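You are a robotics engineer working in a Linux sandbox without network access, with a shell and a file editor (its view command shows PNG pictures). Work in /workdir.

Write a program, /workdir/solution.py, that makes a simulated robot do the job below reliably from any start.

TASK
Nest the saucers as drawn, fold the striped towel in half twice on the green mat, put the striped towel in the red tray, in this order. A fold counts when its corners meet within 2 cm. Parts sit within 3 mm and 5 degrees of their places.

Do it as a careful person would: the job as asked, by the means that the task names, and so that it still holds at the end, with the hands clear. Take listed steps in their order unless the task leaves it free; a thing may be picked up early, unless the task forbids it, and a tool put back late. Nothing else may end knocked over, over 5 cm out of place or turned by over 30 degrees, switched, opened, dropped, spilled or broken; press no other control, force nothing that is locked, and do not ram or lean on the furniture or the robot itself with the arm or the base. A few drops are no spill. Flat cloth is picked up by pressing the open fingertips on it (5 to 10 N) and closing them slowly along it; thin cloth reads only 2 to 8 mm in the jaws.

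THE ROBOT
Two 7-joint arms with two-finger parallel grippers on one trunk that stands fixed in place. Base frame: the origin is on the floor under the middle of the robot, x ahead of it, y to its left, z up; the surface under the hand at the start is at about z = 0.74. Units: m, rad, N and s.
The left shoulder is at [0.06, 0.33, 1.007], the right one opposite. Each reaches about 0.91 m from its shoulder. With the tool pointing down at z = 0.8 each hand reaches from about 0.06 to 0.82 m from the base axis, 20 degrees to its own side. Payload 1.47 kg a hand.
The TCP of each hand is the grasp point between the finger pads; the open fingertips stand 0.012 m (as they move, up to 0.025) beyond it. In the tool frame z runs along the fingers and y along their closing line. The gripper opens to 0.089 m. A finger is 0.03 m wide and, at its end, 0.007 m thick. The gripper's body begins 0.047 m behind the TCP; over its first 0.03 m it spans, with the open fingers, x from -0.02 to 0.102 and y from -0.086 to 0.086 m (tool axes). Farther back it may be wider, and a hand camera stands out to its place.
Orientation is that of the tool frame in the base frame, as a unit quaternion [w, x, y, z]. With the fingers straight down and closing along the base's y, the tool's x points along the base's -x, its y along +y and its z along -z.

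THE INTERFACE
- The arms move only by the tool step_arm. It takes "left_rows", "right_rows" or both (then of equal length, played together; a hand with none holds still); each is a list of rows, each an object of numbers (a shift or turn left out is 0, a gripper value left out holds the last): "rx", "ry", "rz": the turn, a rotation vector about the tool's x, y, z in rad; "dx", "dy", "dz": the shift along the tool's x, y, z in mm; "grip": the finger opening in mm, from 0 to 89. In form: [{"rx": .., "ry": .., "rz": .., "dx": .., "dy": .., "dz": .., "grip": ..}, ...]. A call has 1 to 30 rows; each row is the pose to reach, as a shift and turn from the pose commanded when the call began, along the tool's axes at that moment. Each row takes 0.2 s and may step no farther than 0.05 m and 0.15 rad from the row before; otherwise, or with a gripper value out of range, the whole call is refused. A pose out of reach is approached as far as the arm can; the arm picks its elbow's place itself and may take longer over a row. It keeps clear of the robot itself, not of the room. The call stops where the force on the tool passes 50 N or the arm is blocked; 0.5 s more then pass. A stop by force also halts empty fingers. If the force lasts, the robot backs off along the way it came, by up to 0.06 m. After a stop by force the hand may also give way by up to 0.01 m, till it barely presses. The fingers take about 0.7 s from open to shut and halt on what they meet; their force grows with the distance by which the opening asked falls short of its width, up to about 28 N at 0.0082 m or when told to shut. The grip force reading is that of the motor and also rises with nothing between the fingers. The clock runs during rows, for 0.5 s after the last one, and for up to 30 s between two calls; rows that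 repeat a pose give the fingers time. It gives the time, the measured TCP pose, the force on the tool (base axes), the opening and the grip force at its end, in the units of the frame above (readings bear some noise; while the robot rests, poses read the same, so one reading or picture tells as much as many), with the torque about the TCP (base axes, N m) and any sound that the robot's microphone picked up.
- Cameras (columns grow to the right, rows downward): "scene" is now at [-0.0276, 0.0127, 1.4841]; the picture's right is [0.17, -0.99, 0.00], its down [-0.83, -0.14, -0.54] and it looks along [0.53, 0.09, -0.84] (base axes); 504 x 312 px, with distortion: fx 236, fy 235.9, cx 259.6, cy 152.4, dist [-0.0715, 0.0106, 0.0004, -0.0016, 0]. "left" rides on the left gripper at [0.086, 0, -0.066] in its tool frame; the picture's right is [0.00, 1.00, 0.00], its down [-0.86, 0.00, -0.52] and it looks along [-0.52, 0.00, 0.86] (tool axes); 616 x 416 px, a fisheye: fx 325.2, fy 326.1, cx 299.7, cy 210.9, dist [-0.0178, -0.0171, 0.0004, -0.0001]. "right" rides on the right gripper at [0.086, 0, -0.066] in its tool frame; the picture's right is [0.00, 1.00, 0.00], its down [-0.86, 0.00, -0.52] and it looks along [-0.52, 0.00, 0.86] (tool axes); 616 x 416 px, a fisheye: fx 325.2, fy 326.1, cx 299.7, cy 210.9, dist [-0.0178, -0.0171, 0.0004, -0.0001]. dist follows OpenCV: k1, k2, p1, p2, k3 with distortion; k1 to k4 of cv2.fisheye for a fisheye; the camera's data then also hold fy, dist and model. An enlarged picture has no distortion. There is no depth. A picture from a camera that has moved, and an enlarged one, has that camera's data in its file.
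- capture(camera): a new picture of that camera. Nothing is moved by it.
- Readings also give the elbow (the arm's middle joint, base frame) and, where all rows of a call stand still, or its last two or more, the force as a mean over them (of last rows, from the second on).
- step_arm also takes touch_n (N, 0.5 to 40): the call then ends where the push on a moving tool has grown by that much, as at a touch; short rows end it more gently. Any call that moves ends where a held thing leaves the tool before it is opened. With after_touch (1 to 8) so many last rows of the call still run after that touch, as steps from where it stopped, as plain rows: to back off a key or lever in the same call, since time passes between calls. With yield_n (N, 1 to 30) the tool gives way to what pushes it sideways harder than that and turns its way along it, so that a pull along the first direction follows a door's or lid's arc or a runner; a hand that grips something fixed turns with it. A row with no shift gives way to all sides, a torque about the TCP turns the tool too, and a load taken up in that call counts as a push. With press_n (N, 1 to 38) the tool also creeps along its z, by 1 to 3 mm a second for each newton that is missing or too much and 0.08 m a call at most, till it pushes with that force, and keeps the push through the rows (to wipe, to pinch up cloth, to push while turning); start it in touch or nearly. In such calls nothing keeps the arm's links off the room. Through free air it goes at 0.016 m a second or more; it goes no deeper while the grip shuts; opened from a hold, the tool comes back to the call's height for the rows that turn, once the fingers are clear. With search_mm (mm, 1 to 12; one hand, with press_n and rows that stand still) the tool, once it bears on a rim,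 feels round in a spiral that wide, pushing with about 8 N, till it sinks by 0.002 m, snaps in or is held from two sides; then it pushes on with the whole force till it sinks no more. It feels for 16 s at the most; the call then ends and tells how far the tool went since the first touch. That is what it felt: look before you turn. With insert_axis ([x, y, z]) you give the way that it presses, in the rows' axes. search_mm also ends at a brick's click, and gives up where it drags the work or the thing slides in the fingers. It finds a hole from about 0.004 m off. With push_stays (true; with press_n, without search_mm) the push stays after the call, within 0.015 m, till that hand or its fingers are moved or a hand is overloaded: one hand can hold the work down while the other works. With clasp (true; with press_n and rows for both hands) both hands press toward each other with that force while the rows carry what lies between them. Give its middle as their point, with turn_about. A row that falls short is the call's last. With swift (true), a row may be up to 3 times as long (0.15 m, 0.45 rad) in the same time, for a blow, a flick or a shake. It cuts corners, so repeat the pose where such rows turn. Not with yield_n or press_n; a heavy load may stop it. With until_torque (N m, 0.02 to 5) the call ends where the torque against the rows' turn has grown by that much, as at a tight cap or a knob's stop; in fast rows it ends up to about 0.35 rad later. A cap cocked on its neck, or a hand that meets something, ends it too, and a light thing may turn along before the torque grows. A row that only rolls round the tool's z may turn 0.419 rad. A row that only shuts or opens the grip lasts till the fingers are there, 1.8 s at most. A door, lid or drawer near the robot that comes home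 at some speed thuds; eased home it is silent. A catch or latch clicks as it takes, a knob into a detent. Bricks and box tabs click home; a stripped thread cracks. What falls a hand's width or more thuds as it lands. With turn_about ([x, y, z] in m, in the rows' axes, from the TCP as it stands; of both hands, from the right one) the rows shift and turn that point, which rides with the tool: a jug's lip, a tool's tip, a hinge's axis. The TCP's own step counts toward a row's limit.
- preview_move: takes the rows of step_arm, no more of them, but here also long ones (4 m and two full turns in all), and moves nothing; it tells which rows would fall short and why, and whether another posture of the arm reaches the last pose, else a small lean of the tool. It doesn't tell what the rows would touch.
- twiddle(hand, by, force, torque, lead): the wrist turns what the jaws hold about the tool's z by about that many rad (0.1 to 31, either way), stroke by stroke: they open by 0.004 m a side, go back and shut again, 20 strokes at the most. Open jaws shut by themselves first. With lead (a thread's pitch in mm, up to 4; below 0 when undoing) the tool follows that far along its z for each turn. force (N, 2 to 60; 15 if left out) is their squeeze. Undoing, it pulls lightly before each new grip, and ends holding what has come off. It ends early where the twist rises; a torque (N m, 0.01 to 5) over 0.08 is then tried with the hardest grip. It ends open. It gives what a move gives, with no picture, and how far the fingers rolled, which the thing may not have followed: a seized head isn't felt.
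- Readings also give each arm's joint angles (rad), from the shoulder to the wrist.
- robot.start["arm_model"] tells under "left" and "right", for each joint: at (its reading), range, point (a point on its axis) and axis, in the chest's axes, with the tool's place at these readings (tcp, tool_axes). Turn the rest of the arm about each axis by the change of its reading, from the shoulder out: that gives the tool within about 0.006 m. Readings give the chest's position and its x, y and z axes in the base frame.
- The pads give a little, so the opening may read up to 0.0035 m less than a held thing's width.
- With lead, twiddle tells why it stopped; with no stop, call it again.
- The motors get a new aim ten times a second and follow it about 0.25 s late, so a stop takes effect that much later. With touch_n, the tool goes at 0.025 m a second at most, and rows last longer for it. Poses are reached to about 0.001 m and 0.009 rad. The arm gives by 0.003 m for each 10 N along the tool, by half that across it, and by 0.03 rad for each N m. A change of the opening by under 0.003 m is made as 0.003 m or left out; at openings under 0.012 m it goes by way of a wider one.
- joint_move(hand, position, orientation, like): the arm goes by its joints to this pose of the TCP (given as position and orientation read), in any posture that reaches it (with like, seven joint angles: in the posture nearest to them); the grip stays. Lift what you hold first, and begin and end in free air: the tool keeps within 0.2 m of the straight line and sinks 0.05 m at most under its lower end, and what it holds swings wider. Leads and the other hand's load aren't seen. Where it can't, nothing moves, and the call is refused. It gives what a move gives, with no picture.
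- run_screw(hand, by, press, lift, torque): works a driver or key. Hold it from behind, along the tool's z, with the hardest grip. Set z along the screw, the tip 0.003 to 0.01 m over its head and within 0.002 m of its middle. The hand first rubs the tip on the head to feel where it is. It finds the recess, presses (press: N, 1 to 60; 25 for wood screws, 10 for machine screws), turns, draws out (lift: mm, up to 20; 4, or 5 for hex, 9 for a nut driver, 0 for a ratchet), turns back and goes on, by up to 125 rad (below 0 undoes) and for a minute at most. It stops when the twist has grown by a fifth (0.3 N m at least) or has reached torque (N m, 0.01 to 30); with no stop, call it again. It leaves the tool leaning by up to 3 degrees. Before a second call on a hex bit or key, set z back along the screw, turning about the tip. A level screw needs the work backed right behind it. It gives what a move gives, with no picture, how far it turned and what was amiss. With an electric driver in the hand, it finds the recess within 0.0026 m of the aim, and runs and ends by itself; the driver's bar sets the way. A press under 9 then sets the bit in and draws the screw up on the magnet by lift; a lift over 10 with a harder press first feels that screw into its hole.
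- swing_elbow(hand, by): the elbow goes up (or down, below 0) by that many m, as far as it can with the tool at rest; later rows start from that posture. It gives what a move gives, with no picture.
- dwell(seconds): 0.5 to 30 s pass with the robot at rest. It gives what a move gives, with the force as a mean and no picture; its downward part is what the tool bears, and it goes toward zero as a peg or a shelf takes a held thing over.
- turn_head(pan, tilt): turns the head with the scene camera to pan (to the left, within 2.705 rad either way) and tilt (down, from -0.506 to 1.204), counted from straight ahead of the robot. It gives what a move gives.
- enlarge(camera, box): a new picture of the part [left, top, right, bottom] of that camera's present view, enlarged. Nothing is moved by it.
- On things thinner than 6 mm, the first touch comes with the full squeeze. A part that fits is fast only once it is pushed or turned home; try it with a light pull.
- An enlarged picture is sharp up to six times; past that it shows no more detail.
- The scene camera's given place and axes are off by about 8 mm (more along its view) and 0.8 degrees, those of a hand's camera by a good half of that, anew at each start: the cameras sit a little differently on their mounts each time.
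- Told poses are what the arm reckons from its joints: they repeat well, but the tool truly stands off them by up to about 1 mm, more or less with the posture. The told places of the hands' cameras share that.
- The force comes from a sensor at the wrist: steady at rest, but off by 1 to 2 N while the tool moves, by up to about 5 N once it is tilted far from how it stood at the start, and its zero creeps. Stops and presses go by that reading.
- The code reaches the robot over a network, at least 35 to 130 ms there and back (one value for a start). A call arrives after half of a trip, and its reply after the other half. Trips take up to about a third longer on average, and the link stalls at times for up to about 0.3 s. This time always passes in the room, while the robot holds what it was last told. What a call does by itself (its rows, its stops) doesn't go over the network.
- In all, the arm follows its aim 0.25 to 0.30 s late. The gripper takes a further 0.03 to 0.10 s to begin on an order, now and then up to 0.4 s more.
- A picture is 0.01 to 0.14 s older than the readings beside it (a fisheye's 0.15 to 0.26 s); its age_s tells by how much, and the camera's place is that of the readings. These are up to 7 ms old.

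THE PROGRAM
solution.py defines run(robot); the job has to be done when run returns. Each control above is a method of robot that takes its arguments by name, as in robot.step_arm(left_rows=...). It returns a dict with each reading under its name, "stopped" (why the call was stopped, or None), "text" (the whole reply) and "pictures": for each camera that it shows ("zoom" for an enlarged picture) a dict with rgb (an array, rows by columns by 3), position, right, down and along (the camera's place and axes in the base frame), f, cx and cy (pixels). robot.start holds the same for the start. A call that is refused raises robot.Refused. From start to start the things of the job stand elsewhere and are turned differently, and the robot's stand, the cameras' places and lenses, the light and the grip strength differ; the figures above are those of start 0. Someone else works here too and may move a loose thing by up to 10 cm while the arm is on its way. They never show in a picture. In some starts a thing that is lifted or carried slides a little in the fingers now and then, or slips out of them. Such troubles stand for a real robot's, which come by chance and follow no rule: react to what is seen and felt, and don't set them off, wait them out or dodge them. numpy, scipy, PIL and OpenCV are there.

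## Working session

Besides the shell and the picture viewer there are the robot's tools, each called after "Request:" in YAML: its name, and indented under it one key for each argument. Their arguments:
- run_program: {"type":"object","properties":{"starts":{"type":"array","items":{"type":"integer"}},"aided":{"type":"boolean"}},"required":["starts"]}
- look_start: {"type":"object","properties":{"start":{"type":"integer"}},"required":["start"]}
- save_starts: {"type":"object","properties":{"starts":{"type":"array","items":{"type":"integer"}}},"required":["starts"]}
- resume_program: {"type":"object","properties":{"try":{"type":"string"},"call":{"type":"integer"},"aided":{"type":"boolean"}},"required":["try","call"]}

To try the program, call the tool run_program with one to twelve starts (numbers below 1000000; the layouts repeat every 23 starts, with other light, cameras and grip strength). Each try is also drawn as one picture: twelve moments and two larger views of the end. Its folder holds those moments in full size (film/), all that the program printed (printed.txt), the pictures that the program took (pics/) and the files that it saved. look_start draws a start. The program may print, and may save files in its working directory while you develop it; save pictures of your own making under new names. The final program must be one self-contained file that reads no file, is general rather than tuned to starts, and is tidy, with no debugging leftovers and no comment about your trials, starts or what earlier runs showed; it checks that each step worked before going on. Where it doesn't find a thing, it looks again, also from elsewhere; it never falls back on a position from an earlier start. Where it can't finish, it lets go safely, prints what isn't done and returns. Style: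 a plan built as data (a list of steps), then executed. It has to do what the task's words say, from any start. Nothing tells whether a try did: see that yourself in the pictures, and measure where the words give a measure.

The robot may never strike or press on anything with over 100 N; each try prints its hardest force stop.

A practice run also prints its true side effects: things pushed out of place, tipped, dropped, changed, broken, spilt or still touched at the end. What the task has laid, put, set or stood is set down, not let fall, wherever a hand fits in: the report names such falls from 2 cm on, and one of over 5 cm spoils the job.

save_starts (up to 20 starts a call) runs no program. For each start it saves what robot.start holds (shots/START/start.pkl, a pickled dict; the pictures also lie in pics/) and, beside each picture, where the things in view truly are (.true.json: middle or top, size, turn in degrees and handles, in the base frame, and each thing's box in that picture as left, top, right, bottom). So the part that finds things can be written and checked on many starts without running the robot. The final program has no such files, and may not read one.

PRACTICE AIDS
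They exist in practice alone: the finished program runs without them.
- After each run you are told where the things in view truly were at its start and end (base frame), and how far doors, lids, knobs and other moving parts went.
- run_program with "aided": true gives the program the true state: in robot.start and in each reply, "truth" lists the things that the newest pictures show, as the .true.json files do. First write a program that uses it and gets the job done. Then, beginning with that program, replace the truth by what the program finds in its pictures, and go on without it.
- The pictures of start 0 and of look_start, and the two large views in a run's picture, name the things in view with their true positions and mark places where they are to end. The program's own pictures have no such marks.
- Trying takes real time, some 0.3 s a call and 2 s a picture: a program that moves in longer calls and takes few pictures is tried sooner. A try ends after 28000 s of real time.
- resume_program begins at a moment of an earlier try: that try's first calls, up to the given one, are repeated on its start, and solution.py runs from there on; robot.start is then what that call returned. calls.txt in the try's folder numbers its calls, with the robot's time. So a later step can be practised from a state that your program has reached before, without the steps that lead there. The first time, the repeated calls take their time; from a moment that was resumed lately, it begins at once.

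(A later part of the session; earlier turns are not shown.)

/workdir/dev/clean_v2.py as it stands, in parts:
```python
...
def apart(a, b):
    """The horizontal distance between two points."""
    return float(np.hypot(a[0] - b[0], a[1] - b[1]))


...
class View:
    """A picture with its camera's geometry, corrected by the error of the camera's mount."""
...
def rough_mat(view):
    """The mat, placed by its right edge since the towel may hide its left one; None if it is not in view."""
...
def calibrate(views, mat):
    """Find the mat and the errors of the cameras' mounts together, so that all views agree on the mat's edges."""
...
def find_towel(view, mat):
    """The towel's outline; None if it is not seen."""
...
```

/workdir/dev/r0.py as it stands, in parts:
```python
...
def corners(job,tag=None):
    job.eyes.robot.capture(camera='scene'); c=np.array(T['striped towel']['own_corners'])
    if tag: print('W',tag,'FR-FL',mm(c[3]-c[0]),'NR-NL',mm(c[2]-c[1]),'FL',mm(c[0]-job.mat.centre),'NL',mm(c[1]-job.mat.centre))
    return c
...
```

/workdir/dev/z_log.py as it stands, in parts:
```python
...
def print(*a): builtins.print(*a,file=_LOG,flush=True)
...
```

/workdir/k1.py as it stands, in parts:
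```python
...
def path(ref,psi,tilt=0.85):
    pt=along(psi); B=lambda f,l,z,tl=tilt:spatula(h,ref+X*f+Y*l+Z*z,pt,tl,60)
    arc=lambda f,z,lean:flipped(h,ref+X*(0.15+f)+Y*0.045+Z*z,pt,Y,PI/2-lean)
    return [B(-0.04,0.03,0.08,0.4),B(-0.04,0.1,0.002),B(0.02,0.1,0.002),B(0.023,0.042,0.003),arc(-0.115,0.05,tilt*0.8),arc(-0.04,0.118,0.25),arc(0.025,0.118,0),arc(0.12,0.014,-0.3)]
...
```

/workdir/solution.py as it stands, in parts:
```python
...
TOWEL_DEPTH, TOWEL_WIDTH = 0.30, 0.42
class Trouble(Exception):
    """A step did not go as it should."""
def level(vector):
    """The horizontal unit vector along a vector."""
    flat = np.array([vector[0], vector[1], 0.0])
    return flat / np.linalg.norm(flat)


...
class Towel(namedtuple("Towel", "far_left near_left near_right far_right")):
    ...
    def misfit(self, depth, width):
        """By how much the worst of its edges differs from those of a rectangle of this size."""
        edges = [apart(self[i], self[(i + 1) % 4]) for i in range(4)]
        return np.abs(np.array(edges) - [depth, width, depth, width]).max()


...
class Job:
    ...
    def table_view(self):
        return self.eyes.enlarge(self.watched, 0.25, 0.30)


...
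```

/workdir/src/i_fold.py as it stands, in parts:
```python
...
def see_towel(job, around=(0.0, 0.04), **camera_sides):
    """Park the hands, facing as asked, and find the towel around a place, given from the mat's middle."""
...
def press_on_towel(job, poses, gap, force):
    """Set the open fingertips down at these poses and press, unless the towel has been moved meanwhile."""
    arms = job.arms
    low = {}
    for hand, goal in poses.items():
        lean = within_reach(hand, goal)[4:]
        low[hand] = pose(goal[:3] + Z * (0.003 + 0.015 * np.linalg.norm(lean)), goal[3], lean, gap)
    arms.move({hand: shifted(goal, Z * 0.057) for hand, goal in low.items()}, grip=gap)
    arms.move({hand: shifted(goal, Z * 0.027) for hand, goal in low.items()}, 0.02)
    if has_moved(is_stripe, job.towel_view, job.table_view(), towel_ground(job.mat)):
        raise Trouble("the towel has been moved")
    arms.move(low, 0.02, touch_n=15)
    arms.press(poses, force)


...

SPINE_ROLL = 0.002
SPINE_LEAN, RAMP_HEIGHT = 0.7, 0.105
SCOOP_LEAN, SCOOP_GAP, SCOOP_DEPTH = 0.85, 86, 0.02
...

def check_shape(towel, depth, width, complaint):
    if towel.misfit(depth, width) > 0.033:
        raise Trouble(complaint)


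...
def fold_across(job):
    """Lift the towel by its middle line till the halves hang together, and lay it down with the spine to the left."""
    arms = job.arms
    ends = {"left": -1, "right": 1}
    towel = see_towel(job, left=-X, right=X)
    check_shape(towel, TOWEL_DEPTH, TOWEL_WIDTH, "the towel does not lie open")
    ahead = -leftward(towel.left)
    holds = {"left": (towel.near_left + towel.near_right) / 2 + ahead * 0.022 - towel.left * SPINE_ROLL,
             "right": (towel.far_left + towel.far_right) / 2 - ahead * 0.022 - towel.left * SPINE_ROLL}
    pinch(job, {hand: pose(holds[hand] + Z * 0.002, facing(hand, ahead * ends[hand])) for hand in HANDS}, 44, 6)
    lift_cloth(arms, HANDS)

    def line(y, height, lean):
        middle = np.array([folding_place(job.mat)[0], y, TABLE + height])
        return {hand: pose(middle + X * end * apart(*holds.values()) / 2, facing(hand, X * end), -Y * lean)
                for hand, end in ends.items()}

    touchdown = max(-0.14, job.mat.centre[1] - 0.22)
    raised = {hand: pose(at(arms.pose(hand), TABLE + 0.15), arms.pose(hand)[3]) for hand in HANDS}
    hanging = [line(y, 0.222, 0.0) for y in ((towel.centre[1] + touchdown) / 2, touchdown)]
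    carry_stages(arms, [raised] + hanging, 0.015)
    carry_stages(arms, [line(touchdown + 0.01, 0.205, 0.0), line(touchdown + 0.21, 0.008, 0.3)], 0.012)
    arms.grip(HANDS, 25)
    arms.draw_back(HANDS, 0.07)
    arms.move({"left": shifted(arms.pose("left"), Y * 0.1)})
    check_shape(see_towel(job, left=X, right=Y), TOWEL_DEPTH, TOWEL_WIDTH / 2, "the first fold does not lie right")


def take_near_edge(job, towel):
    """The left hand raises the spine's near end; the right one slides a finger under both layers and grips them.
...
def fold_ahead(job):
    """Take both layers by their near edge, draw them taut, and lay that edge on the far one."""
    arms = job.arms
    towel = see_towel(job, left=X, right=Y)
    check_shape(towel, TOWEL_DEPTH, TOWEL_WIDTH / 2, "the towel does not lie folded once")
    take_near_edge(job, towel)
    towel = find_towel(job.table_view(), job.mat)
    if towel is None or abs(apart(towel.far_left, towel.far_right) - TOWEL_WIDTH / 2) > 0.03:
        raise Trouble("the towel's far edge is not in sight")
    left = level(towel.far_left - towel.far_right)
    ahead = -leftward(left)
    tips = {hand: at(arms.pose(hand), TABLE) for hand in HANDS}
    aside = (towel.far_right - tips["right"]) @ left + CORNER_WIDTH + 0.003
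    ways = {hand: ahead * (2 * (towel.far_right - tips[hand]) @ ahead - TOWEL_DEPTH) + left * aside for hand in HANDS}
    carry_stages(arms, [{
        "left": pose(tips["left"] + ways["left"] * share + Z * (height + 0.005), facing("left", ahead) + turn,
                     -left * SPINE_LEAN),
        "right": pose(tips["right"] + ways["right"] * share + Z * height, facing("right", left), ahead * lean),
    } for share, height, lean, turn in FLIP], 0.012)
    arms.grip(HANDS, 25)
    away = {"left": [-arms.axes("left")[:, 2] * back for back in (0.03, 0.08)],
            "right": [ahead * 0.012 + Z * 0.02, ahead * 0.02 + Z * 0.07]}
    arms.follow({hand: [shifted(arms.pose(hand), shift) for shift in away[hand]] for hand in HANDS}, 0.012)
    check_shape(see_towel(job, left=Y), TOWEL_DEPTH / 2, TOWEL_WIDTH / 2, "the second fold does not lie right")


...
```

View /workdir/v_b.png

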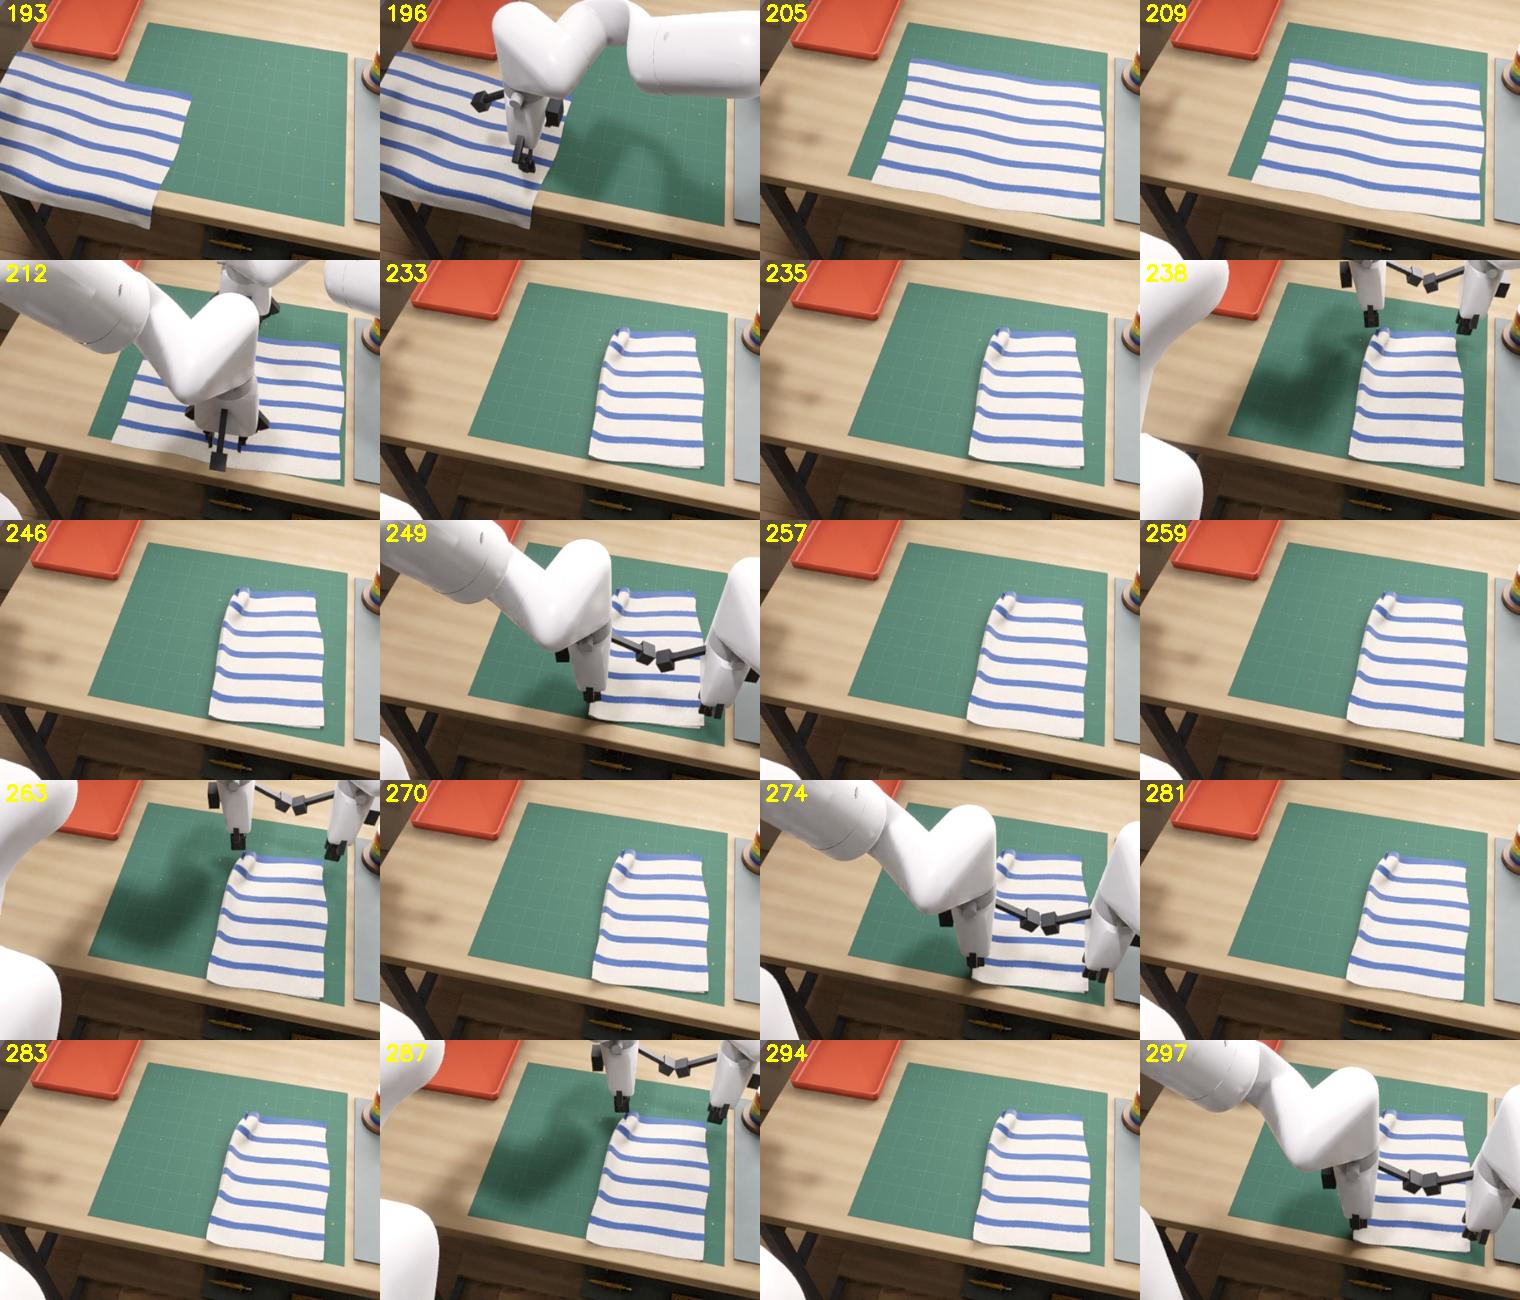

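View /workdir/runs/202_start1007/film.png

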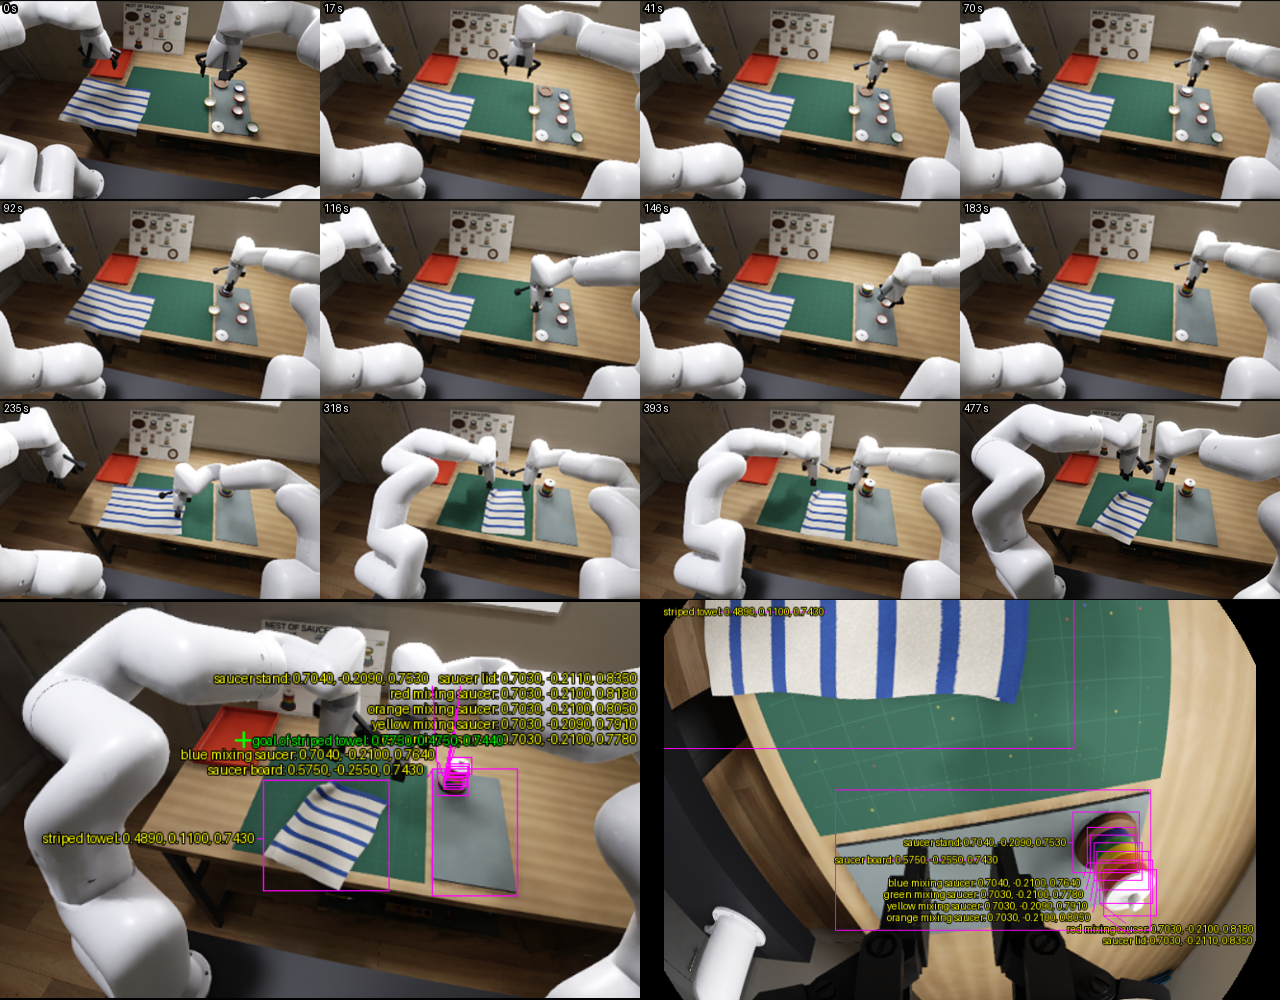

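```bash
cd /workdir; grep -hE "^W [0-9]+ at.* F\[" runs/1[6-9]*/log.txt | cut -c1-90 | awk '{print $4,$6,$8,$9,$10}' | sort -u | head -40; sed -n 178,205p runs/202_start1007/calls.txt | tr '\n' ';'; cat > /tmp/rq.py <<'E'
import sys,json,glob,os
sys.path.insert(0,'/workdir/dev')
from clean_v2 import *
from PIL import Image
def load(f):
    p=json.load(open(f[:-4]+'.json')); p['rgb']=np.asarray(Image.open(f).convert('RGB')); return p
def body(p): return np.array([p['right'],p['down'],p['along']]).T
def setup(d):
    fs=sorted(glob.glob(d+'/pics/*.png')); fs=[f for f in fs if not os.path.basename(f).startswith('000')]
    sc=[f for f in fs if 'scene' in f]; zo=[f for f in fs if 'zoom' in f]; ri=[f for f in fs if 'right' in f]
    head=load(sc[1]); mat=rough_mat(View('scene',load(sc[0]),body(load(sc[0]))))
    views=[View('scene',load(zo[0]),body(head))]+[View('right',load(f),body(load(f))) for f in ri[:4]]
    mat,mounts=calibrate(views,mat); return mat,mounts,head,zo
if __name__=='__main__':
    d=sys.argv[1]; mat,mounts,head,zo=setup(d)
    print(dict(mat=np.round(mat.centre,4).tolist(),ang=round(float(mat.angle),4),mounts={k:np.round(v,5).tolist() for k,v in mounts.items()}))
    for n in sys.argv[2:]:
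        v=View('scene',load(f'{d}/pics/{n}_zoom.png'),body(head),mounts['scene']); t=find_towel(v,mat)
        print(n,np.round(np.array(t)[:,:2]*1000).tolist(),[round(1000*apart(t[i],t[(i+1)%4])) for i in range(4)])
E
python3 /tmp/rq.py runs/202_start1007 205 209 233; python3 - <<'E'
import cv2,numpy as np
im=cv2.imread('/workdir/runs/202_start1007/pics/233_zoom.png'); print(im.shape)
cv2.imwrite('/workdir/v_b.png',cv2.resize(im[60:200,260:460],None,fx=4,fy=4,interpolation=cv2.INTER_CUBIC))
E
```

```text
[-1,-20] 1 [303,214,304,208] F[-3,-1] N[-5,-3]
[-1,56] 2 [303,210,303,207] F[0,-2] N[-2,-6]
[-6,53] -2 [308,207,307,216] F[21,34] N[21,-3]
[-7,52] -2 [308,207,303,221] F[21,34] N[21,-3]
[0,-43] 1 [304,211,305,208] F[-2,-4] N[-5,-6]
[0,55] 1 [307,213,306,209] F[-2,0] N[-4,-5]
[1,-45] 2 [304,213,305,209] F[-1,0] N[-4,-7]
[1,-46] 1 [308,213,307,211] F[0,-3] N[-4,-5]
[1,-73] 1 [303,211,302,207] F[0,2] N[3,-8]
[1,56] 1 [308,212,306,208] F[-1,-1] N[-1,-7]
[10,64] 5 [308,212,306,191] F[-2,-7] N[-1,-12]
[2,-45] 1 [308,213,308,210] F[0,0] N[-2,-7]
[2,-46] 1 [307,214,307,211] F[0,0] N[-2,-7]
[2,-46] 1 [308,214,307,212] F[0,0] N[-2,-7]
[2,-75] 1 [309,213,307,212] F[0,-2] N[-2,-6]
[3,-74] 2 [305,210,303,207] F[-3,-1] N[-5,-4]
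[4,59] 2 [307,213,304,207] F[-1,-8] N[-3,-8]
[4,59] 2 [312,212,303,198] F[-5,-14] N[-4,-8]
[8,62] 3 [313,213,305,202] F[-3,-12] N[-2,-5]
178 253.2 s step_arm;179 254.2 s step_arm;180 254.2 s enlarge;181 255.9 s step_arm;182 257.5 s step_arm;183 266.9 s step_arm;184 267.9 s dwell;185 275.1 s step_arm;186 276.7 s step_arm;187 282.2 s step_arm;188 288.0 s step_arm;189 289.2 s step_arm;190 291.4 s step_arm;191 292.6 s step_arm;192 293.7 s step_arm;193 295.9 s step_arm;194 301.0 s step_arm;195 302.6 s step_arm;196 306.0 s joint_move;197 307.2 s joint_move;198 307.3 s enlarge;199 310.6 s step_arm;200 310.6 s enlarge;201 314.6 s step_arm;202 315.9 s step_arm;203 316.0 s enlarge;204 317.6 s step_arm;205 319.2 s step_arm;{'mat': [0.5729, 0.1, 0.74], 'ang': 0.0086, 'mounts': {'right': [-0.00235, -0.0007, -0.00451, -0.00576, 0.00033, 0.00299], 'scene': [0.0037, 0.0062, -0.00875, -0.00153, 0.01105, -0.00128]}}
205 [[664.0, 301.0], [365.0, 289.0], [381.0, -131.0], [680.0, -122.0]] [300, 420, 299, 423]
209 [[664.0, 301.0], [365.0, 289.0], [381.0, -131.0], [680.0, -122.0]] [300, 420, 299, 423]
233 [[674.0, 107.0], [375.0, 106.0], [400.0, -104.0], [702.0, -66.0]] [299, 211, 305, 175]
(313, 504, 3)
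```

View /workdir/v_b.png

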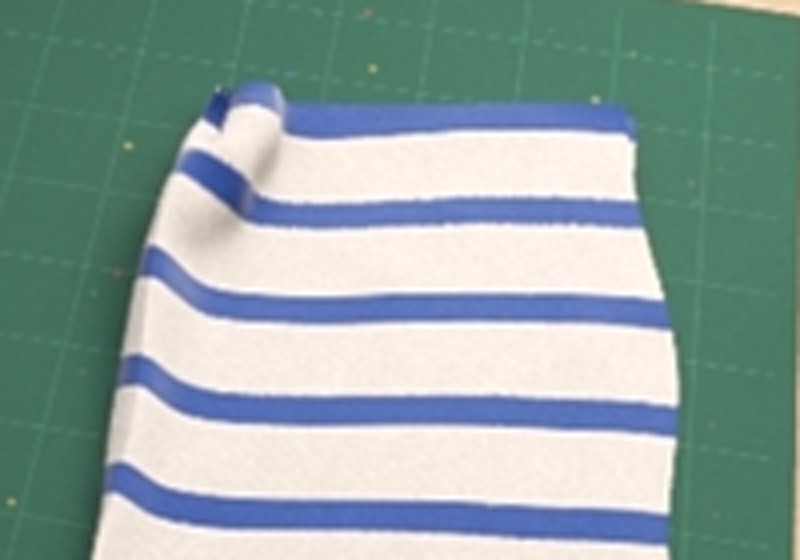

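```bash
cd /workdir; grep -hE "^W [0-9]+ at.* true" runs/1[3-9]*/log.txt | awk '{print $8}' | tr -d '[]' | awk -F, '{m=$2<$4?$2:$4; print m}' | sort -n | head -20 | tr '\n' ' '; python3 - <<'E'
p='src/i_fold.py'; s=open(p).read()
s=s.replace('''def check_shape(towel, depth, width, complaint):
    if towel.misfit(depth, width) > 0.033:
        raise Trouble(complaint)
''','''def check_shape(towel, depth, width, complaint, tolerance=0.033):
    if towel.misfit(depth, width) > tolerance:
        raise Trouble(complaint)


def check_folded_once(towel):
    """An end of the spine may stay curled where it was pinched; that shortens an edge but parts no corners."""
    check_shape(towel, TOWEL_DEPTH, TOWEL_WIDTH / 2, "the towel does not lie folded once", 0.06)
''')
s=s.replace('''    check_shape(see_towel(job, left=X, right=Y), TOWEL_DEPTH, TOWEL_WIDTH / 2, "the first fold does not lie right")
''','''    check_folded_once(see_towel(job, left=X, right=Y))
''')
s=s.replace('''    check_shape(towel, TOWEL_DEPTH, TOWEL_WIDTH / 2, "the towel does not lie folded once")
    take_near_edge(job, towel)
    towel = find_towel(job.table_view(), job.mat)
    if towel is None or abs(apart(towel.far_left, towel.far_right) - TOWEL_WIDTH / 2) > 0.03:
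''','''    check_folded_once(towel)
    far_edge = apart(towel.far_left, towel.far_right)
    take_near_edge(job, towel)
    towel = find_towel(job.table_view(), job.mat)
    if towel is None or not far_edge - 0.03 < apart(towel.far_left, towel.far_right) < TOWEL_WIDTH / 2 + 0.03:
''')
s=s.replace('''    arms = job.arms
    left = level(corners["left"] - corners["right"])
''','''    arms = job.arms
    if apart(*corners.values()) < CLOSEST_CORNERS:
        raise Trouble("the towel's corners lie too close together for both hands")
    left = level(corners["left"] - corners["right"])
''')
s=s.replace("SPINE_ROLL = 0.002\n","CLOSEST_CORNERS = 0.30\nSPINE_ROLL = 0.002\n")
open(p,'w').write(s)
E
cat src/*.py > solution.py; diff solution.py dev/clean_v2.py; awk 'length>120' solution.py; python3 -m py_compile solution.py
```

```text
161 162 179 204 206 254 259 260 261 265 265 280 283 292 293 293 297 305 307 325 1078d1077
< CLOSEST_CORNERS = 0.30
1090,1091c1089,1090
< def check_shape(towel, depth, width, complaint, tolerance=0.033):
<     if towel.misfit(depth, width) > tolerance:
---
> def check_shape(towel, depth, width, complaint):
>     if towel.misfit(depth, width) > 0.033:
1095,1099d1093
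< def check_folded_once(towel):
<     """An end of the spine may stay curled where it was pinched; that shortens an edge but parts no corners."""
<     check_shape(towel, TOWEL_DEPTH, TOWEL_WIDTH / 2, "the towel does not lie folded once", 0.06)
< 
< 
1127,1128d1120
<     if apart(*corners.values()) < CLOSEST_CORNERS:
<         raise Trouble("the towel's corners lie too close together for both hands")
1180c1172
<     check_folded_once(see_towel(job, left=X, right=Y))
---
>     check_shape(see_towel(job, left=X, right=Y), TOWEL_DEPTH, TOWEL_WIDTH / 2, "the first fold does not lie right")
1221,1222c1213
<     check_folded_once(towel)
<     far_edge = apart(towel.far_left, towel.far_right)
---
>     check_shape(towel, TOWEL_DEPTH, TOWEL_WIDTH / 2, "the towel does not lie folded once")
1225c1216
<     if towel is None or not far_edge - 0.03 < apart(towel.far_left, towel.far_right) < TOWEL_WIDTH / 2 + 0.03:
---
>     if towel is None or abs(apart(towel.far_left, towel.far_right) - TOWEL_WIDTH / 2) > 0.03:
```

```bash
cd /workdir; ls; ls src; wc -l src/*.py solution.py; grep -n "CLOSEST_CORNERS" -n solution.py
```

```text
__pycache__
b.sh
dev
ed.py
gs.py
hz.py
hz2.py
k1.py
k2.py
k3.py
kin.py
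last.sh
lg.sh
mk.py
mont.py
pics
runs
sheet.py
shots
show.sh
sl.sh
solution.py
src
ss.py
st.py
start0
t.sh
v.sh
v_a.png
v_b.png
z2.sh
a_head.py
b_arms.py
c_view.py
d_mat.py
e_round.py
f_towel.py
g_job.py
h_nest.py
i_fold.py
j_plan.py
    59 src/a_head.py
   188 src/b_arms.py
    72 src/c_view.py
   146 src/d_mat.py
   145 src/e_round.py
    90 src/f_towel.py
    41 src/g_job.py
   250 src/h_nest.py
   344 src/i_fold.py
    55 src/j_plan.py
  1390 solution.py
  2780 total
1078:CLOSEST_CORNERS = 0.30
1127:    if apart(*corners.values()) < CLOSEST_CORNERS:
```

```bash
cd /workdir; cat solution.py | sed -n 1,520p
```

```text
"""Nest the saucers, fold the striped towel twice on the green mat, and put it in the red tray.

Lengths are in metres and angles in radians; finger gaps are in millimetres, as the robot takes them.
"""
from collections import Counter, namedtuple
from functools import partial

import cv2
import numpy as np
from scipy.optimize import least_squares
from scipy.spatial.transform import Rotation

PI = np.pi
X, Y, Z = np.eye(3)
HANDS = ("left", "right")

TABLE = 0.740
BOARD = TABLE + 0.006
MAT_SIZE = np.array([0.40, 0.48])
TRAY_SIZE = np.array([0.27, 0.21])
TRAY_RIM = TABLE + 0.025
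TOWEL_DEPTH, TOWEL_WIDTH = 0.30, 0.42


class Trouble(Exception):
    """A step did not go as it should."""


def level(vector):
    """The horizontal unit vector along a vector."""
    flat = np.array([vector[0], vector[1], 0.0])
    return flat / np.linalg.norm(flat)


def leftward(vector):
    return np.cross(Z, vector)


def heading(vector):
    return np.arctan2(vector[1], vector[0])


def along(angle):
    return np.array([np.cos(angle), np.sin(angle), 0.0])


def at(point, height):
    return np.array([point[0], point[1], height])


def apart(a, b):
    """The horizontal distance between two points."""
    return float(np.hypot(a[0] - b[0], a[1] - b[1]))


def unit(vectors):
    return vectors / np.linalg.norm(vectors, axis=-1, keepdims=True)


# ---------------------------------------------------------------------------------------------- arms

FINGER = 0.024
WRIST_TO_TIPS = 0.271
COMFORTABLE_REACH = 0.695
SHORTEST_REACH = 0.21
SHOULDERS = {"left": np.array([0.06, 0.33, 1.007]), "right": np.array([0.06, -0.33, 1.007])}
SIDE = {"left": 1, "right": -1}
PARKED_JOINTS = [-0.46, -0.3, 0.0, 2.2, 0.0, 1.2, -0.46]


def finger_length(gap):
    """How far the fingertips stand beyond the TCP at this gap."""
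    return float(np.interp(gap, [0, 6, 15, 30, 45, 60, 75, 89],
                           [0.0242, 0.0249, 0.0253, 0.0249, 0.0235, 0.0211, 0.0172, 0.0122]))


def tool_axes(yaw, lean):
    """The axes of a tool that points down, is turned by yaw, and whose fingers lean along the vector lean."""
    tilt = Rotation.from_rotvec([lean[1], -lean[0], 0.0])
    return (tilt * Rotation.from_euler("z", yaw)).as_matrix() @ np.diag([-1.0, 1.0, -1.0])


def lean_of(direction):
    """The lean that points the fingers along this direction."""
    sideways = np.hypot(direction[0], direction[1])
    return direction[:2] / max(sideways, 1e-9) * np.arctan2(sideways, -direction[2])


def facing(hand, camera_side):
    """The yaw, within the wrist's range, that puts the hand's camera on this side of the fingers."""
    yaw = heading(camera_side) - PI
    return yaw + 2 * PI * np.round((2.6 * SIDE[hand] - yaw) / (2 * PI))


def pose(point, yaw, lean=(0.0, 0.0), gap=None):
    """A hand's pose: the point between its fingertips, its yaw and its lean. Wide jaws are shorter: give their gap."""
    shortfall = 0.0 if gap is None else FINGER - finger_length(gap)
    return np.r_[point + tool_axes(yaw, lean)[:, 2] * shortfall, yaw, lean[0], lean[1]]


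def shifted(hand_pose, shift):
    return np.r_[hand_pose[:3] + shift, hand_pose[3:]]


def within_reach(hand, hand_pose):
    """The pose, with the fingers leaning outward or inward as much as the arm needs to get there."""
    lean = hand_pose[4:].copy()
    for _ in range(80):
        wrist = hand_pose[:3] - tool_axes(hand_pose[3], lean)[:, 2] * WRIST_TO_TIPS - SHOULDERS[hand]
        if np.linalg.norm(wrist) > COMFORTABLE_REACH:
            lean += 0.01 * X[:2]
        elif np.hypot(wrist[0], wrist[1]) < SHORTEST_REACH:
            lean -= 0.01 * level(hand_pose[:3] - SHOULDERS[hand])[:2]
        else:
            break
    return np.r_[hand_pose[:4], lean]


def row(start, goal):
    """The row of step_arm that leads from one pose to another."""
    first, last = tool_axes(start[3], start[4:]), tool_axes(goal[3], goal[4:])
    shift = first.T @ (goal[:3] - last[:, 2] * FINGER - start[:3] + first[:, 2] * FINGER)
    turn = Rotation.from_matrix(first.T @ last).as_rotvec()
    return dict(zip(("dx", "dy", "dz", "rx", "ry", "rz"), map(float, np.r_[shift * 1000, turn])))


def in_rows(starts, goals, stride):
    """The way from one pose for each hand to another, in steps that are short enough for a row."""
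    change = goals - starts
    turn = np.abs(change[:, 3]) + 1.2 * np.linalg.norm(change[:, 4:], axis=1)
    count = int(max(np.linalg.norm(change[:, :3], axis=1).max() / stride, turn.max() / 0.13)) + 1
    return list(np.linspace(starts, goals, count + 1)[1:])


class Arms:
    """Both arms, moved by poses in the base frame."""

    def __init__(self, robot):
        self.robot = robot
        self.readings = robot.start

    def pose(self, hand):
        w, x, y, z = self.readings[hand + "_orientation"]
        axes = Rotation.from_quat([x, y, z, w]).as_matrix()
        lean = lean_of(axes[:, 2])
        upright = np.diag([-1.0, 1.0, -1.0]) @ tool_axes(0.0, lean).T @ axes
        point = np.array(self.readings[hand + "_position"]) + axes[:, 2] * FINGER
        return np.r_[point, facing(hand, upright[:, 0]), lean]

    def axes(self, hand):
        now = self.pose(hand)
        return tool_axes(now[3], now[4:])

    def gap(self, hand):
        return self.readings[hand + "_opening"] * 1000

    def holds(self, hand):
        return self.gap(hand) > 0.8 and self.readings[hand + "_finger_force"] > 3

    def step(self, rows, **options):
        """One call of step_arm. Returns why it stopped early, or None."""
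        self.readings = self.robot.step_arm(**{hand + "_rows": rows[hand] for hand in rows}, **options)
        return self.readings["stopped"]

    def follow(self, paths, stride=0.04, grip=None, **options):
        """Lead the hands together through lists of poses, a stride a row. Returns why they stopped early, or None."""
        hands = list(paths)
        keys = np.array([[self.pose(hand)] + list(paths[hand]) for hand in hands]).swapaxes(0, 1)
        track = [keys[0]]
        for a, b in zip(keys[:-1], keys[1:]):
            for goal in in_rows(a, b, stride):
                track += in_rows(track[-1], np.array([within_reach(*pair) for pair in zip(hands, goal)]), stride)
        track = track[1:]
        while track:
            count = min(len(track), 30)
            while np.abs(track[count - 1][:, 3] - track[0][:, 3]).max() > 2.6:
                count -= 1
            part, track = track[:count], track[count:]
            rows = {hand: [row(self.pose(hand), goal[i]) for goal in part] for i, hand in enumerate(hands)}
            if grip is not None:
                rows = {hand: [dict(entry, grip=float(grip)) for entry in rows[hand]] for hand in hands}
            stopped = self.step(rows, **options)
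            if stopped:
                return stopped
            for i, hand in enumerate(hands):
                if np.linalg.norm(self.pose(hand)[:3] - part[-1][i, :3]) > 0.012 and "press_n" not in options:
                    raise Trouble(f"the {hand} hand does not get to {np.round(part[-1][i, :3], 2)}")
        return None

    def move(self, goals, stride=0.04, **options):
        return self.follow({hand: [goal] for hand, goal in goals.items()}, stride, **options)

    def grip(self, hands, gap):
        self.step({hand: [{"grip": float(gap)}] * 2 for hand in hands})

    def settle(self):
        self.readings = self.robot.dwell(seconds=0.5)

    def press(self, hands, force):
        self.step({hand: [{}] * 5 for hand in hands}, press_n=force)

    def raise_elbow(self, hand, by):
        self.readings = self.robot.swing_elbow(hand=hand, by=by)

    def rise(self, hands, height, stride=0.025):
        """Go straight up to a height, whatever drops from the fingers on the way."""
        for _ in range(3):
            low = [hand for hand in hands if self.pose(hand)[2] < height - 0.005]
            if not low or not self.move({hand: np.r_[at(self.pose(hand), height), self.pose(hand)[3:]]
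                                         for hand in low}, stride):
                return

    def draw_back(self, hands, distance):
        """Draw the fingers back along their own length."""
        self.move({hand: shifted(self.pose(hand), -self.axes(hand)[:, 2] * distance) for hand in hands}, 0.02)

    def parked(self, hand, camera_side=X):
        yaw = np.clip(facing(hand, camera_side) * SIDE[hand], 1.2, 5.0) * SIDE[hand]
        return pose(np.array([0.40, 0.50 * SIDE[hand], 0.98]), yaw)

    def park(self, **camera_sides):
        """Take the hands out of the scene camera's view, and turn those named toward facing as asked."""
        self.rise(HANDS, TABLE + 0.13)
        goals = {hand: self.parked(hand, camera_sides.get(hand, -along(self.pose(hand)[3]))) for hand in HANDS}
        clear = {hand: shifted(self.pose(hand), Y * SIDE[hand] * 0.14 + Z * 0.04) for hand in HANDS
                 if self.pose(hand)[1] * SIDE[hand] < 0.25}
        if len(clear) == 2:
            self.move(clear)
        goals = {hand: goal for hand, goal in goals.items() if np.abs(goal - self.pose(hand)).max() > 0.02}
        if goals:
            self.move(goals)
        for hand in HANDS:
            if abs(self.readings[hand + "_joint angles"][2]) > 0.3:
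                self.take_posture(hand, self.pose(hand))

    def take_posture(self, hand, goal):
        """Go to a parked pose by the joints, with the elbow up and the wrist not wound round."""
        x, y, z, w = Rotation.from_matrix(tool_axes(goal[3], goal[4:])).as_quat()
        like = PARKED_JOINTS[:6] + [PARKED_JOINTS[6] + abs(goal[3]) - PI]
        self.readings = self.robot.joint_move(hand=hand, position=list(goal[:3] + Z * FINGER),
                                              orientation=[w, x, y, z], like=like)

    def unwind(self):
        for hand in HANDS:
            self.take_posture(hand, self.parked(hand))


# ---------------------------------------------------------------------------------------------- cameras

class View:
    """A picture with its camera's geometry, corrected by the error of the camera's mount."""

    def __init__(self, camera, picture, body, mount=np.zeros(6)):
        self.camera, self.picture, self.body = camera, picture, body
        self.rgb = np.asarray(picture["rgb"], np.float32)
        self.told_axes = np.array([picture["right"], picture["down"], picture["along"]]).T
        self.remount(mount)

    def remount(self, mount):
        """mount: the camera's shift and turn, in the axes of its body."""
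        self.position = np.array(self.picture["position"]) + self.body @ mount[:3]
        self.axes = Rotation.from_rotvec(self.body @ mount[3:]).as_matrix() @ self.told_axes
        return self

    def project(self, points):
        local = (np.asarray(points, float) - self.position) @ self.axes
        depth = np.maximum(local[..., 2], 1e-6)
        a, b = local[..., 0] / depth, local[..., 1] / depth
        k = self.picture.get("dist")
        if k is not None and self.picture.get("model") == "fisheye":
            radius = np.hypot(a, b) + 1e-12
            t = np.arctan(radius)
            scale = t * (1 + k[0] * t ** 2 + k[1] * t ** 4 + k[2] * t ** 6 + k[3] * t ** 8) / radius
            a, b = a * scale, b * scale
        elif k is not None:
            r2 = np.minimum(a * a + b * b, 2.5)
            scale = 1 + k[0] * r2 + k[1] * r2 ** 2 + k[4] * r2 ** 3
            a, b = (a * scale + 2 * k[2] * a * b + k[3] * (r2 + 2 * a * a),
                    b * scale + k[2] * (r2 + 2 * b * b) + 2 * k[3] * a * b)
        focal = self.picture["f"]
        return np.stack([focal * a + self.picture["cx"], self.picture.get("fy", focal) * b + self.picture["cy"]], -1)

    def colours(self, points):
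        """The colours at a two-dimensional array of points; black outside the picture."""
        pixels = np.clip(self.project(points), -10, 5000).astype(np.float32)
        return cv2.remap(self.rgb, pixels[..., 0], pixels[..., 1], cv2.INTER_LINEAR)


class Eyes:
    """The cameras, with what has been learnt about their mounts."""

    def __init__(self, robot):
        self.robot = robot
        self.mounts = {camera: np.zeros(6) for camera in ("scene",) + HANDS}
        self.head = None

    def look(self, camera):
        picture = self.robot.capture(camera=camera)["pictures"][camera]
        body = np.array([picture["right"], picture["down"], picture["along"]]).T
        view = View(camera, picture, body, self.mounts[camera])
        if camera == "scene":
            self.head = view
        return view

    def aim_head(self, point):
        self.robot.turn_head(pan=float(np.clip(heading(point), -1.0, 1.0)),
                             tilt=float(np.clip(np.arctan2(0.74, np.hypot(point[0], point[1]) + 0.03), 0.5, 1.15)))
        return self.look("scene")

    def enlarge(self, centre, half_x, half_y):
        """The scene camera's enlarged picture of a rectangle of the table."""
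        corners = [centre + X * i * half_x + Y * j * half_y for i in (-1, 1) for j in (-1, 1)]
        pixels = self.head.remount(self.mounts["scene"]).project(corners)
        size = np.array(self.head.rgb.shape[1::-1])
        box = np.r_[np.clip(pixels.min(0), 0, size - 40), np.clip(pixels.max(0), 40, size)]
        picture = self.robot.enlarge(camera="scene", box=[int(side) for side in box])["pictures"]["zoom"]
        return View("scene", picture, self.head.body, self.mounts["scene"])


# ---------------------------------------------------------------------------------------------- mat and tray

class Rectangle(namedtuple("Rectangle", "centre angle size")):
    """A level rectangle whose first side runs about along x."""

    @property
    def axes(self):
        return np.array([along(self.angle), along(self.angle + PI / 2)])

    def local(self, points):
        return (np.asarray(points) - self.centre) @ self.axes.T

    def point(self, ahead, left):
        return self.centre + np.array([ahead, left]) @ self.axes

    def inset(self, points):
        """How far inside the rectangle the points lie."""
        return (self.size / 2 - np.abs(self.local(points))).min(-1)

    def sides(self):
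        """Each side's outward normal, its distance from the centre and its half length."""
        return [(self.axes[i] * sign, self.size[i] / 2, self.size[1 - i] / 2) for i in (0, 1) for sign in (1, -1)]


def grid(centre, half_x, half_y, cell):
    """Points that cover a level rectangle, rows along x and columns along y."""
    xs, ys = np.arange(-half_x, half_x, cell), np.arange(-half_y, half_y, cell)
    return centre + xs[:, None, None] * X + ys[None, :, None] * Y


def tints(rgb):
    """How much greener than red, and than blue, colours are, whatever their brightness."""
    logs = np.log(np.maximum(rgb, 0) + 8.0)
    return logs[..., 1] - logs[..., 0], logs[..., 1] - logs[..., 2]


def is_mat(rgb):
    over_red, over_blue = tints(rgb)
    return (over_red > 0.27) & (over_blue > -0.12)


def is_red(rgb):
    over_red, over_blue = tints(rgb)
    return (over_red < -0.55) & (over_blue < 0.6)


def tidy(mask, size):
    """The mask without specks and threads under this size."""
    return cv2.morphologyEx(mask.astype(np.uint8), cv2.MORPH_OPEN, np.ones((size, size), np.uint8))


def largest_patch(mask):
    count, labels, stats, _ = cv2.connectedComponentsWithStats(mask.astype(np.uint8), connectivity=4)
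    return labels == 1 + np.argmax(stats[1:, cv2.CC_STAT_AREA]) if count > 1 else np.zeros(mask.shape, bool)


def bounding_rectangle(points):
    (_, _), (_, _), degrees = cv2.minAreaRect(points[:, :2].astype(np.float32))
    frame = Rectangle(at(np.zeros(2), points[0, 2]), (np.radians(degrees) + PI / 4) % (PI / 2) - PI / 4, None)
    low, high = np.percentile(frame.local(points), [0.2, 99.8], axis=0)
    return Rectangle(frame.point(*(low + high) / 2), frame.angle, high - low)


def rough_mat(view):
    """The mat, placed by its right edge since the towel may hide its left one; None if it is not in view."""
    points = grid(np.array([0.55, 0.0, TABLE]), 0.5, 0.8, 0.004)
    patch = largest_patch(tidy(is_mat(cv2.blur(view.colours(points), (3, 3))), 5))
    if patch.sum() * 0.004 ** 2 < 0.3 * MAT_SIZE.prod():
        return None
    seen = bounding_rectangle(points[patch])
    return Rectangle(seen.point(0.0, (MAT_SIZE[1] - seen.size[1]) / 2), seen.angle, MAT_SIZE)


def mat_edges(view, mat, search):
    """Where the mat meets the bare table: the number of the side, and the ray in the camera's axes."""
    offsets = np.arange(-search - 0.006, search + 0.006, 0.0005)
    found = []
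    for number, (normal, distance, half) in enumerate(mat.sides()):
        bases = mat.centre + normal * distance + np.arange(0.012 - half, half - 0.01, 0.008)[:, None] * leftward(normal)
        lines = bases[:, None] + offsets[:, None] * normal
        rgb = np.mean([view.colours(lines + leftward(normal) * shift) for shift in (-0.002, 0.0, 0.002)], axis=0)
        over_red, over_blue = tints(rgb)
        green, wood = is_mat(rgb), (over_red < 0.0) & (over_red > -0.45) & (over_blue > 0.07)
        for line, red, inside, outside in zip(lines, rgb[..., 0], green, wood):
            ends = np.flatnonzero(inside[:-20] & inside[3:-17] & outside[17:-3] & outside[20:])
            if len(ends) == 0:
                continue
            first = ends[len(ends) // 2] if ends[-1] - ends[0] < 20 else ends[0]
            profile = red[first:first + 21]
            dark, light = profile[:4].mean(), profile[-4:].mean()
            if light > 1.6 * dark:
                edge = line[first] + normal * 0.0005 * (np.sum(np.clip((light - profile) / (light - dark), 0, 1)) - 0.5)
                found.append((number, *unit((edge - view.position) @ view.axes)))
    return np.array(found).reshape(-1, 4)


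def calibrate(views, mat):
    """Find the mat and the errors of the cameras' mounts together, so that all views agree on the mat's edges."""
    cameras = sorted({view.camera for view in views})
    spreads = np.concatenate([np.repeat([0.008, 0.014] if camera == "scene" else [0.004, 0.008], 3)
                              for camera in cameras])

    def unpack(values):
        mounts = dict(zip(cameras, values[5:].reshape(-1, 6)))
        for view in views:
            view.remount(mounts[view.camera])
        return Rectangle(at(values, TABLE), values[2], values[3:5]), mounts

    def misses(values):
        sides = unpack(values)[0].sides()
        normals, distances = np.array([side[0] for side in sides]), np.array([side[1] for side in sides])
        parts = []
        for view, found in zip(views, edges):
            rays, numbers = found[:, 1:] @ view.axes.T, found[:, 0].astype(int)
            points = view.position + rays * ((TABLE - view.position[2]) / rays[:, 2:])
            parts.append(((points - at(values, TABLE)) * normals[numbers]).sum(1) - distances[numbers])
        return np.concatenate(parts)

    def residuals(values, tolerance):
        miss = misses(values) / tolerance
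        return np.r_[0.5 * np.sign(miss) * np.sqrt(np.log1p(miss ** 2)),
                     values[5:] / spreads, (values[3:5] - MAT_SIZE) / 0.001]

    values = np.r_[mat.centre[:2], mat.angle, MAT_SIZE, np.zeros(len(spreads))]
    for search, tolerances in ((0.045, (0.02, 0.005)), (0.012, (0.002,)), (0.004, (0.0007,))):
        edges = [mat_edges(view, unpack(values)[0], search) for view in views]
        for tolerance in tolerances:
            values = least_squares(residuals, values, args=(tolerance,), x_scale=0.005, max_nfev=25).x
    miss = np.abs(misses(values))
    if min(len(found) for found in edges) < 15 or np.median(miss) > 0.0015:
        raise Trouble("the cameras do not agree on the mat")
    return unpack(values)


def find_tray(view):
    """The tray's rim, placed by its far and left sides since the walls show at the others; None if not in view."""
    points = grid(np.array([0.65, 0.3, TRAY_RIM]), 0.45, 0.5, 0.003)
    patch = largest_patch(tidy(is_red(cv2.blur(view.colours(points), (3, 3))), 3))
    if patch.sum() < 1000:
        return None
    seen = bounding_rectangle(points[patch])
    if np.abs(seen.size - TRAY_SIZE).max() > 0.04:
        return None
    return Rectangle(seen.point(*(seen.size - TRAY_SIZE) / 2), seen.angle, TRAY_SIZE)


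# ---------------------------------------------------------------------------------------------- round things

# A round thing is placed by the centre of its rim. Its shape gives its radius, the radius of the rim's edge that
# is fitted, the rim's height over its foot, and the height of the seat that takes the next thing's foot.
Shape = namedtuple("Shape", "radius edge rim seat")
Sighting = namedtuple("Sighting", "centre axis support")

SAUCER = Shape(0.029, 0.02555, 0.018, 0.0135)
LID = Shape(0.0285, 0.0285, 0.013, 0.0)
STAND = Shape(0.042, 0.0402, 0.014, 0.009)
HUES = {"red": 0, "orange": 25, "yellow": 50, "green": 132, "blue": 224}


def shape_of(name):
    return {"lid": LID, "stand": STAND}.get(name, SAUCER)


def hue_and_saturation(rgb):
    hsv = cv2.cvtColor(np.ascontiguousarray(rgb, np.float32) / 255, cv2.COLOR_RGB2HSV)
    return hsv[..., 0], hsv[..., 1] * hsv[..., 2] / (hsv[..., 2] + 0.05)


def true_colours(view, points):
    """The colours at these points, freed of the cast that the picture's whitest pixels have."""
    pixels = view.rgb[::3, ::3].reshape(-1, 3)
    pale = pixels.min(1) - np.ptp(pixels, axis=1)
    white = pixels[pale >= np.percentile(pale, 99)].mean(0)
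    return view.colours(points) / np.clip(white / white.mean(), 0.87, 1.13)


def hue_gap(hue, other):
    return np.abs((hue - other + 180) % 360 - 180)


def spokes(axis, count=72):
    first = unit(np.cross(axis, Y))
    angles = np.arange(count) * 2 * PI / count
    return np.cos(angles)[:, None] * first + np.sin(angles)[:, None] * np.cross(axis, first)


def ring_mean(image, inner, outer, cell):
    reach = np.arange(-int(outer / cell) - 1, int(outer / cell) + 2) * cell
    distance = np.hypot(reach[:, None], reach[None])
    kernel = ((distance >= inner) & (distance <= outer)).astype(np.float32)
    return cv2.filter2D(image.astype(np.float32), -1, kernel / kernel.sum(), borderType=cv2.BORDER_CONSTANT)


def candidates(view, name, centre, half, count=4):
    """The likeliest places of a round thing within a square at the height of centre, the best first."""
    cell = 0.0015
    points = grid(centre, half, half, cell)
    rgb = true_colours(view, points)
    hue, saturation = hue_and_saturation(rgb)
    if name == "lid":
        pale = rgb.min(-1) / 255 * (saturation < 0.17)
```

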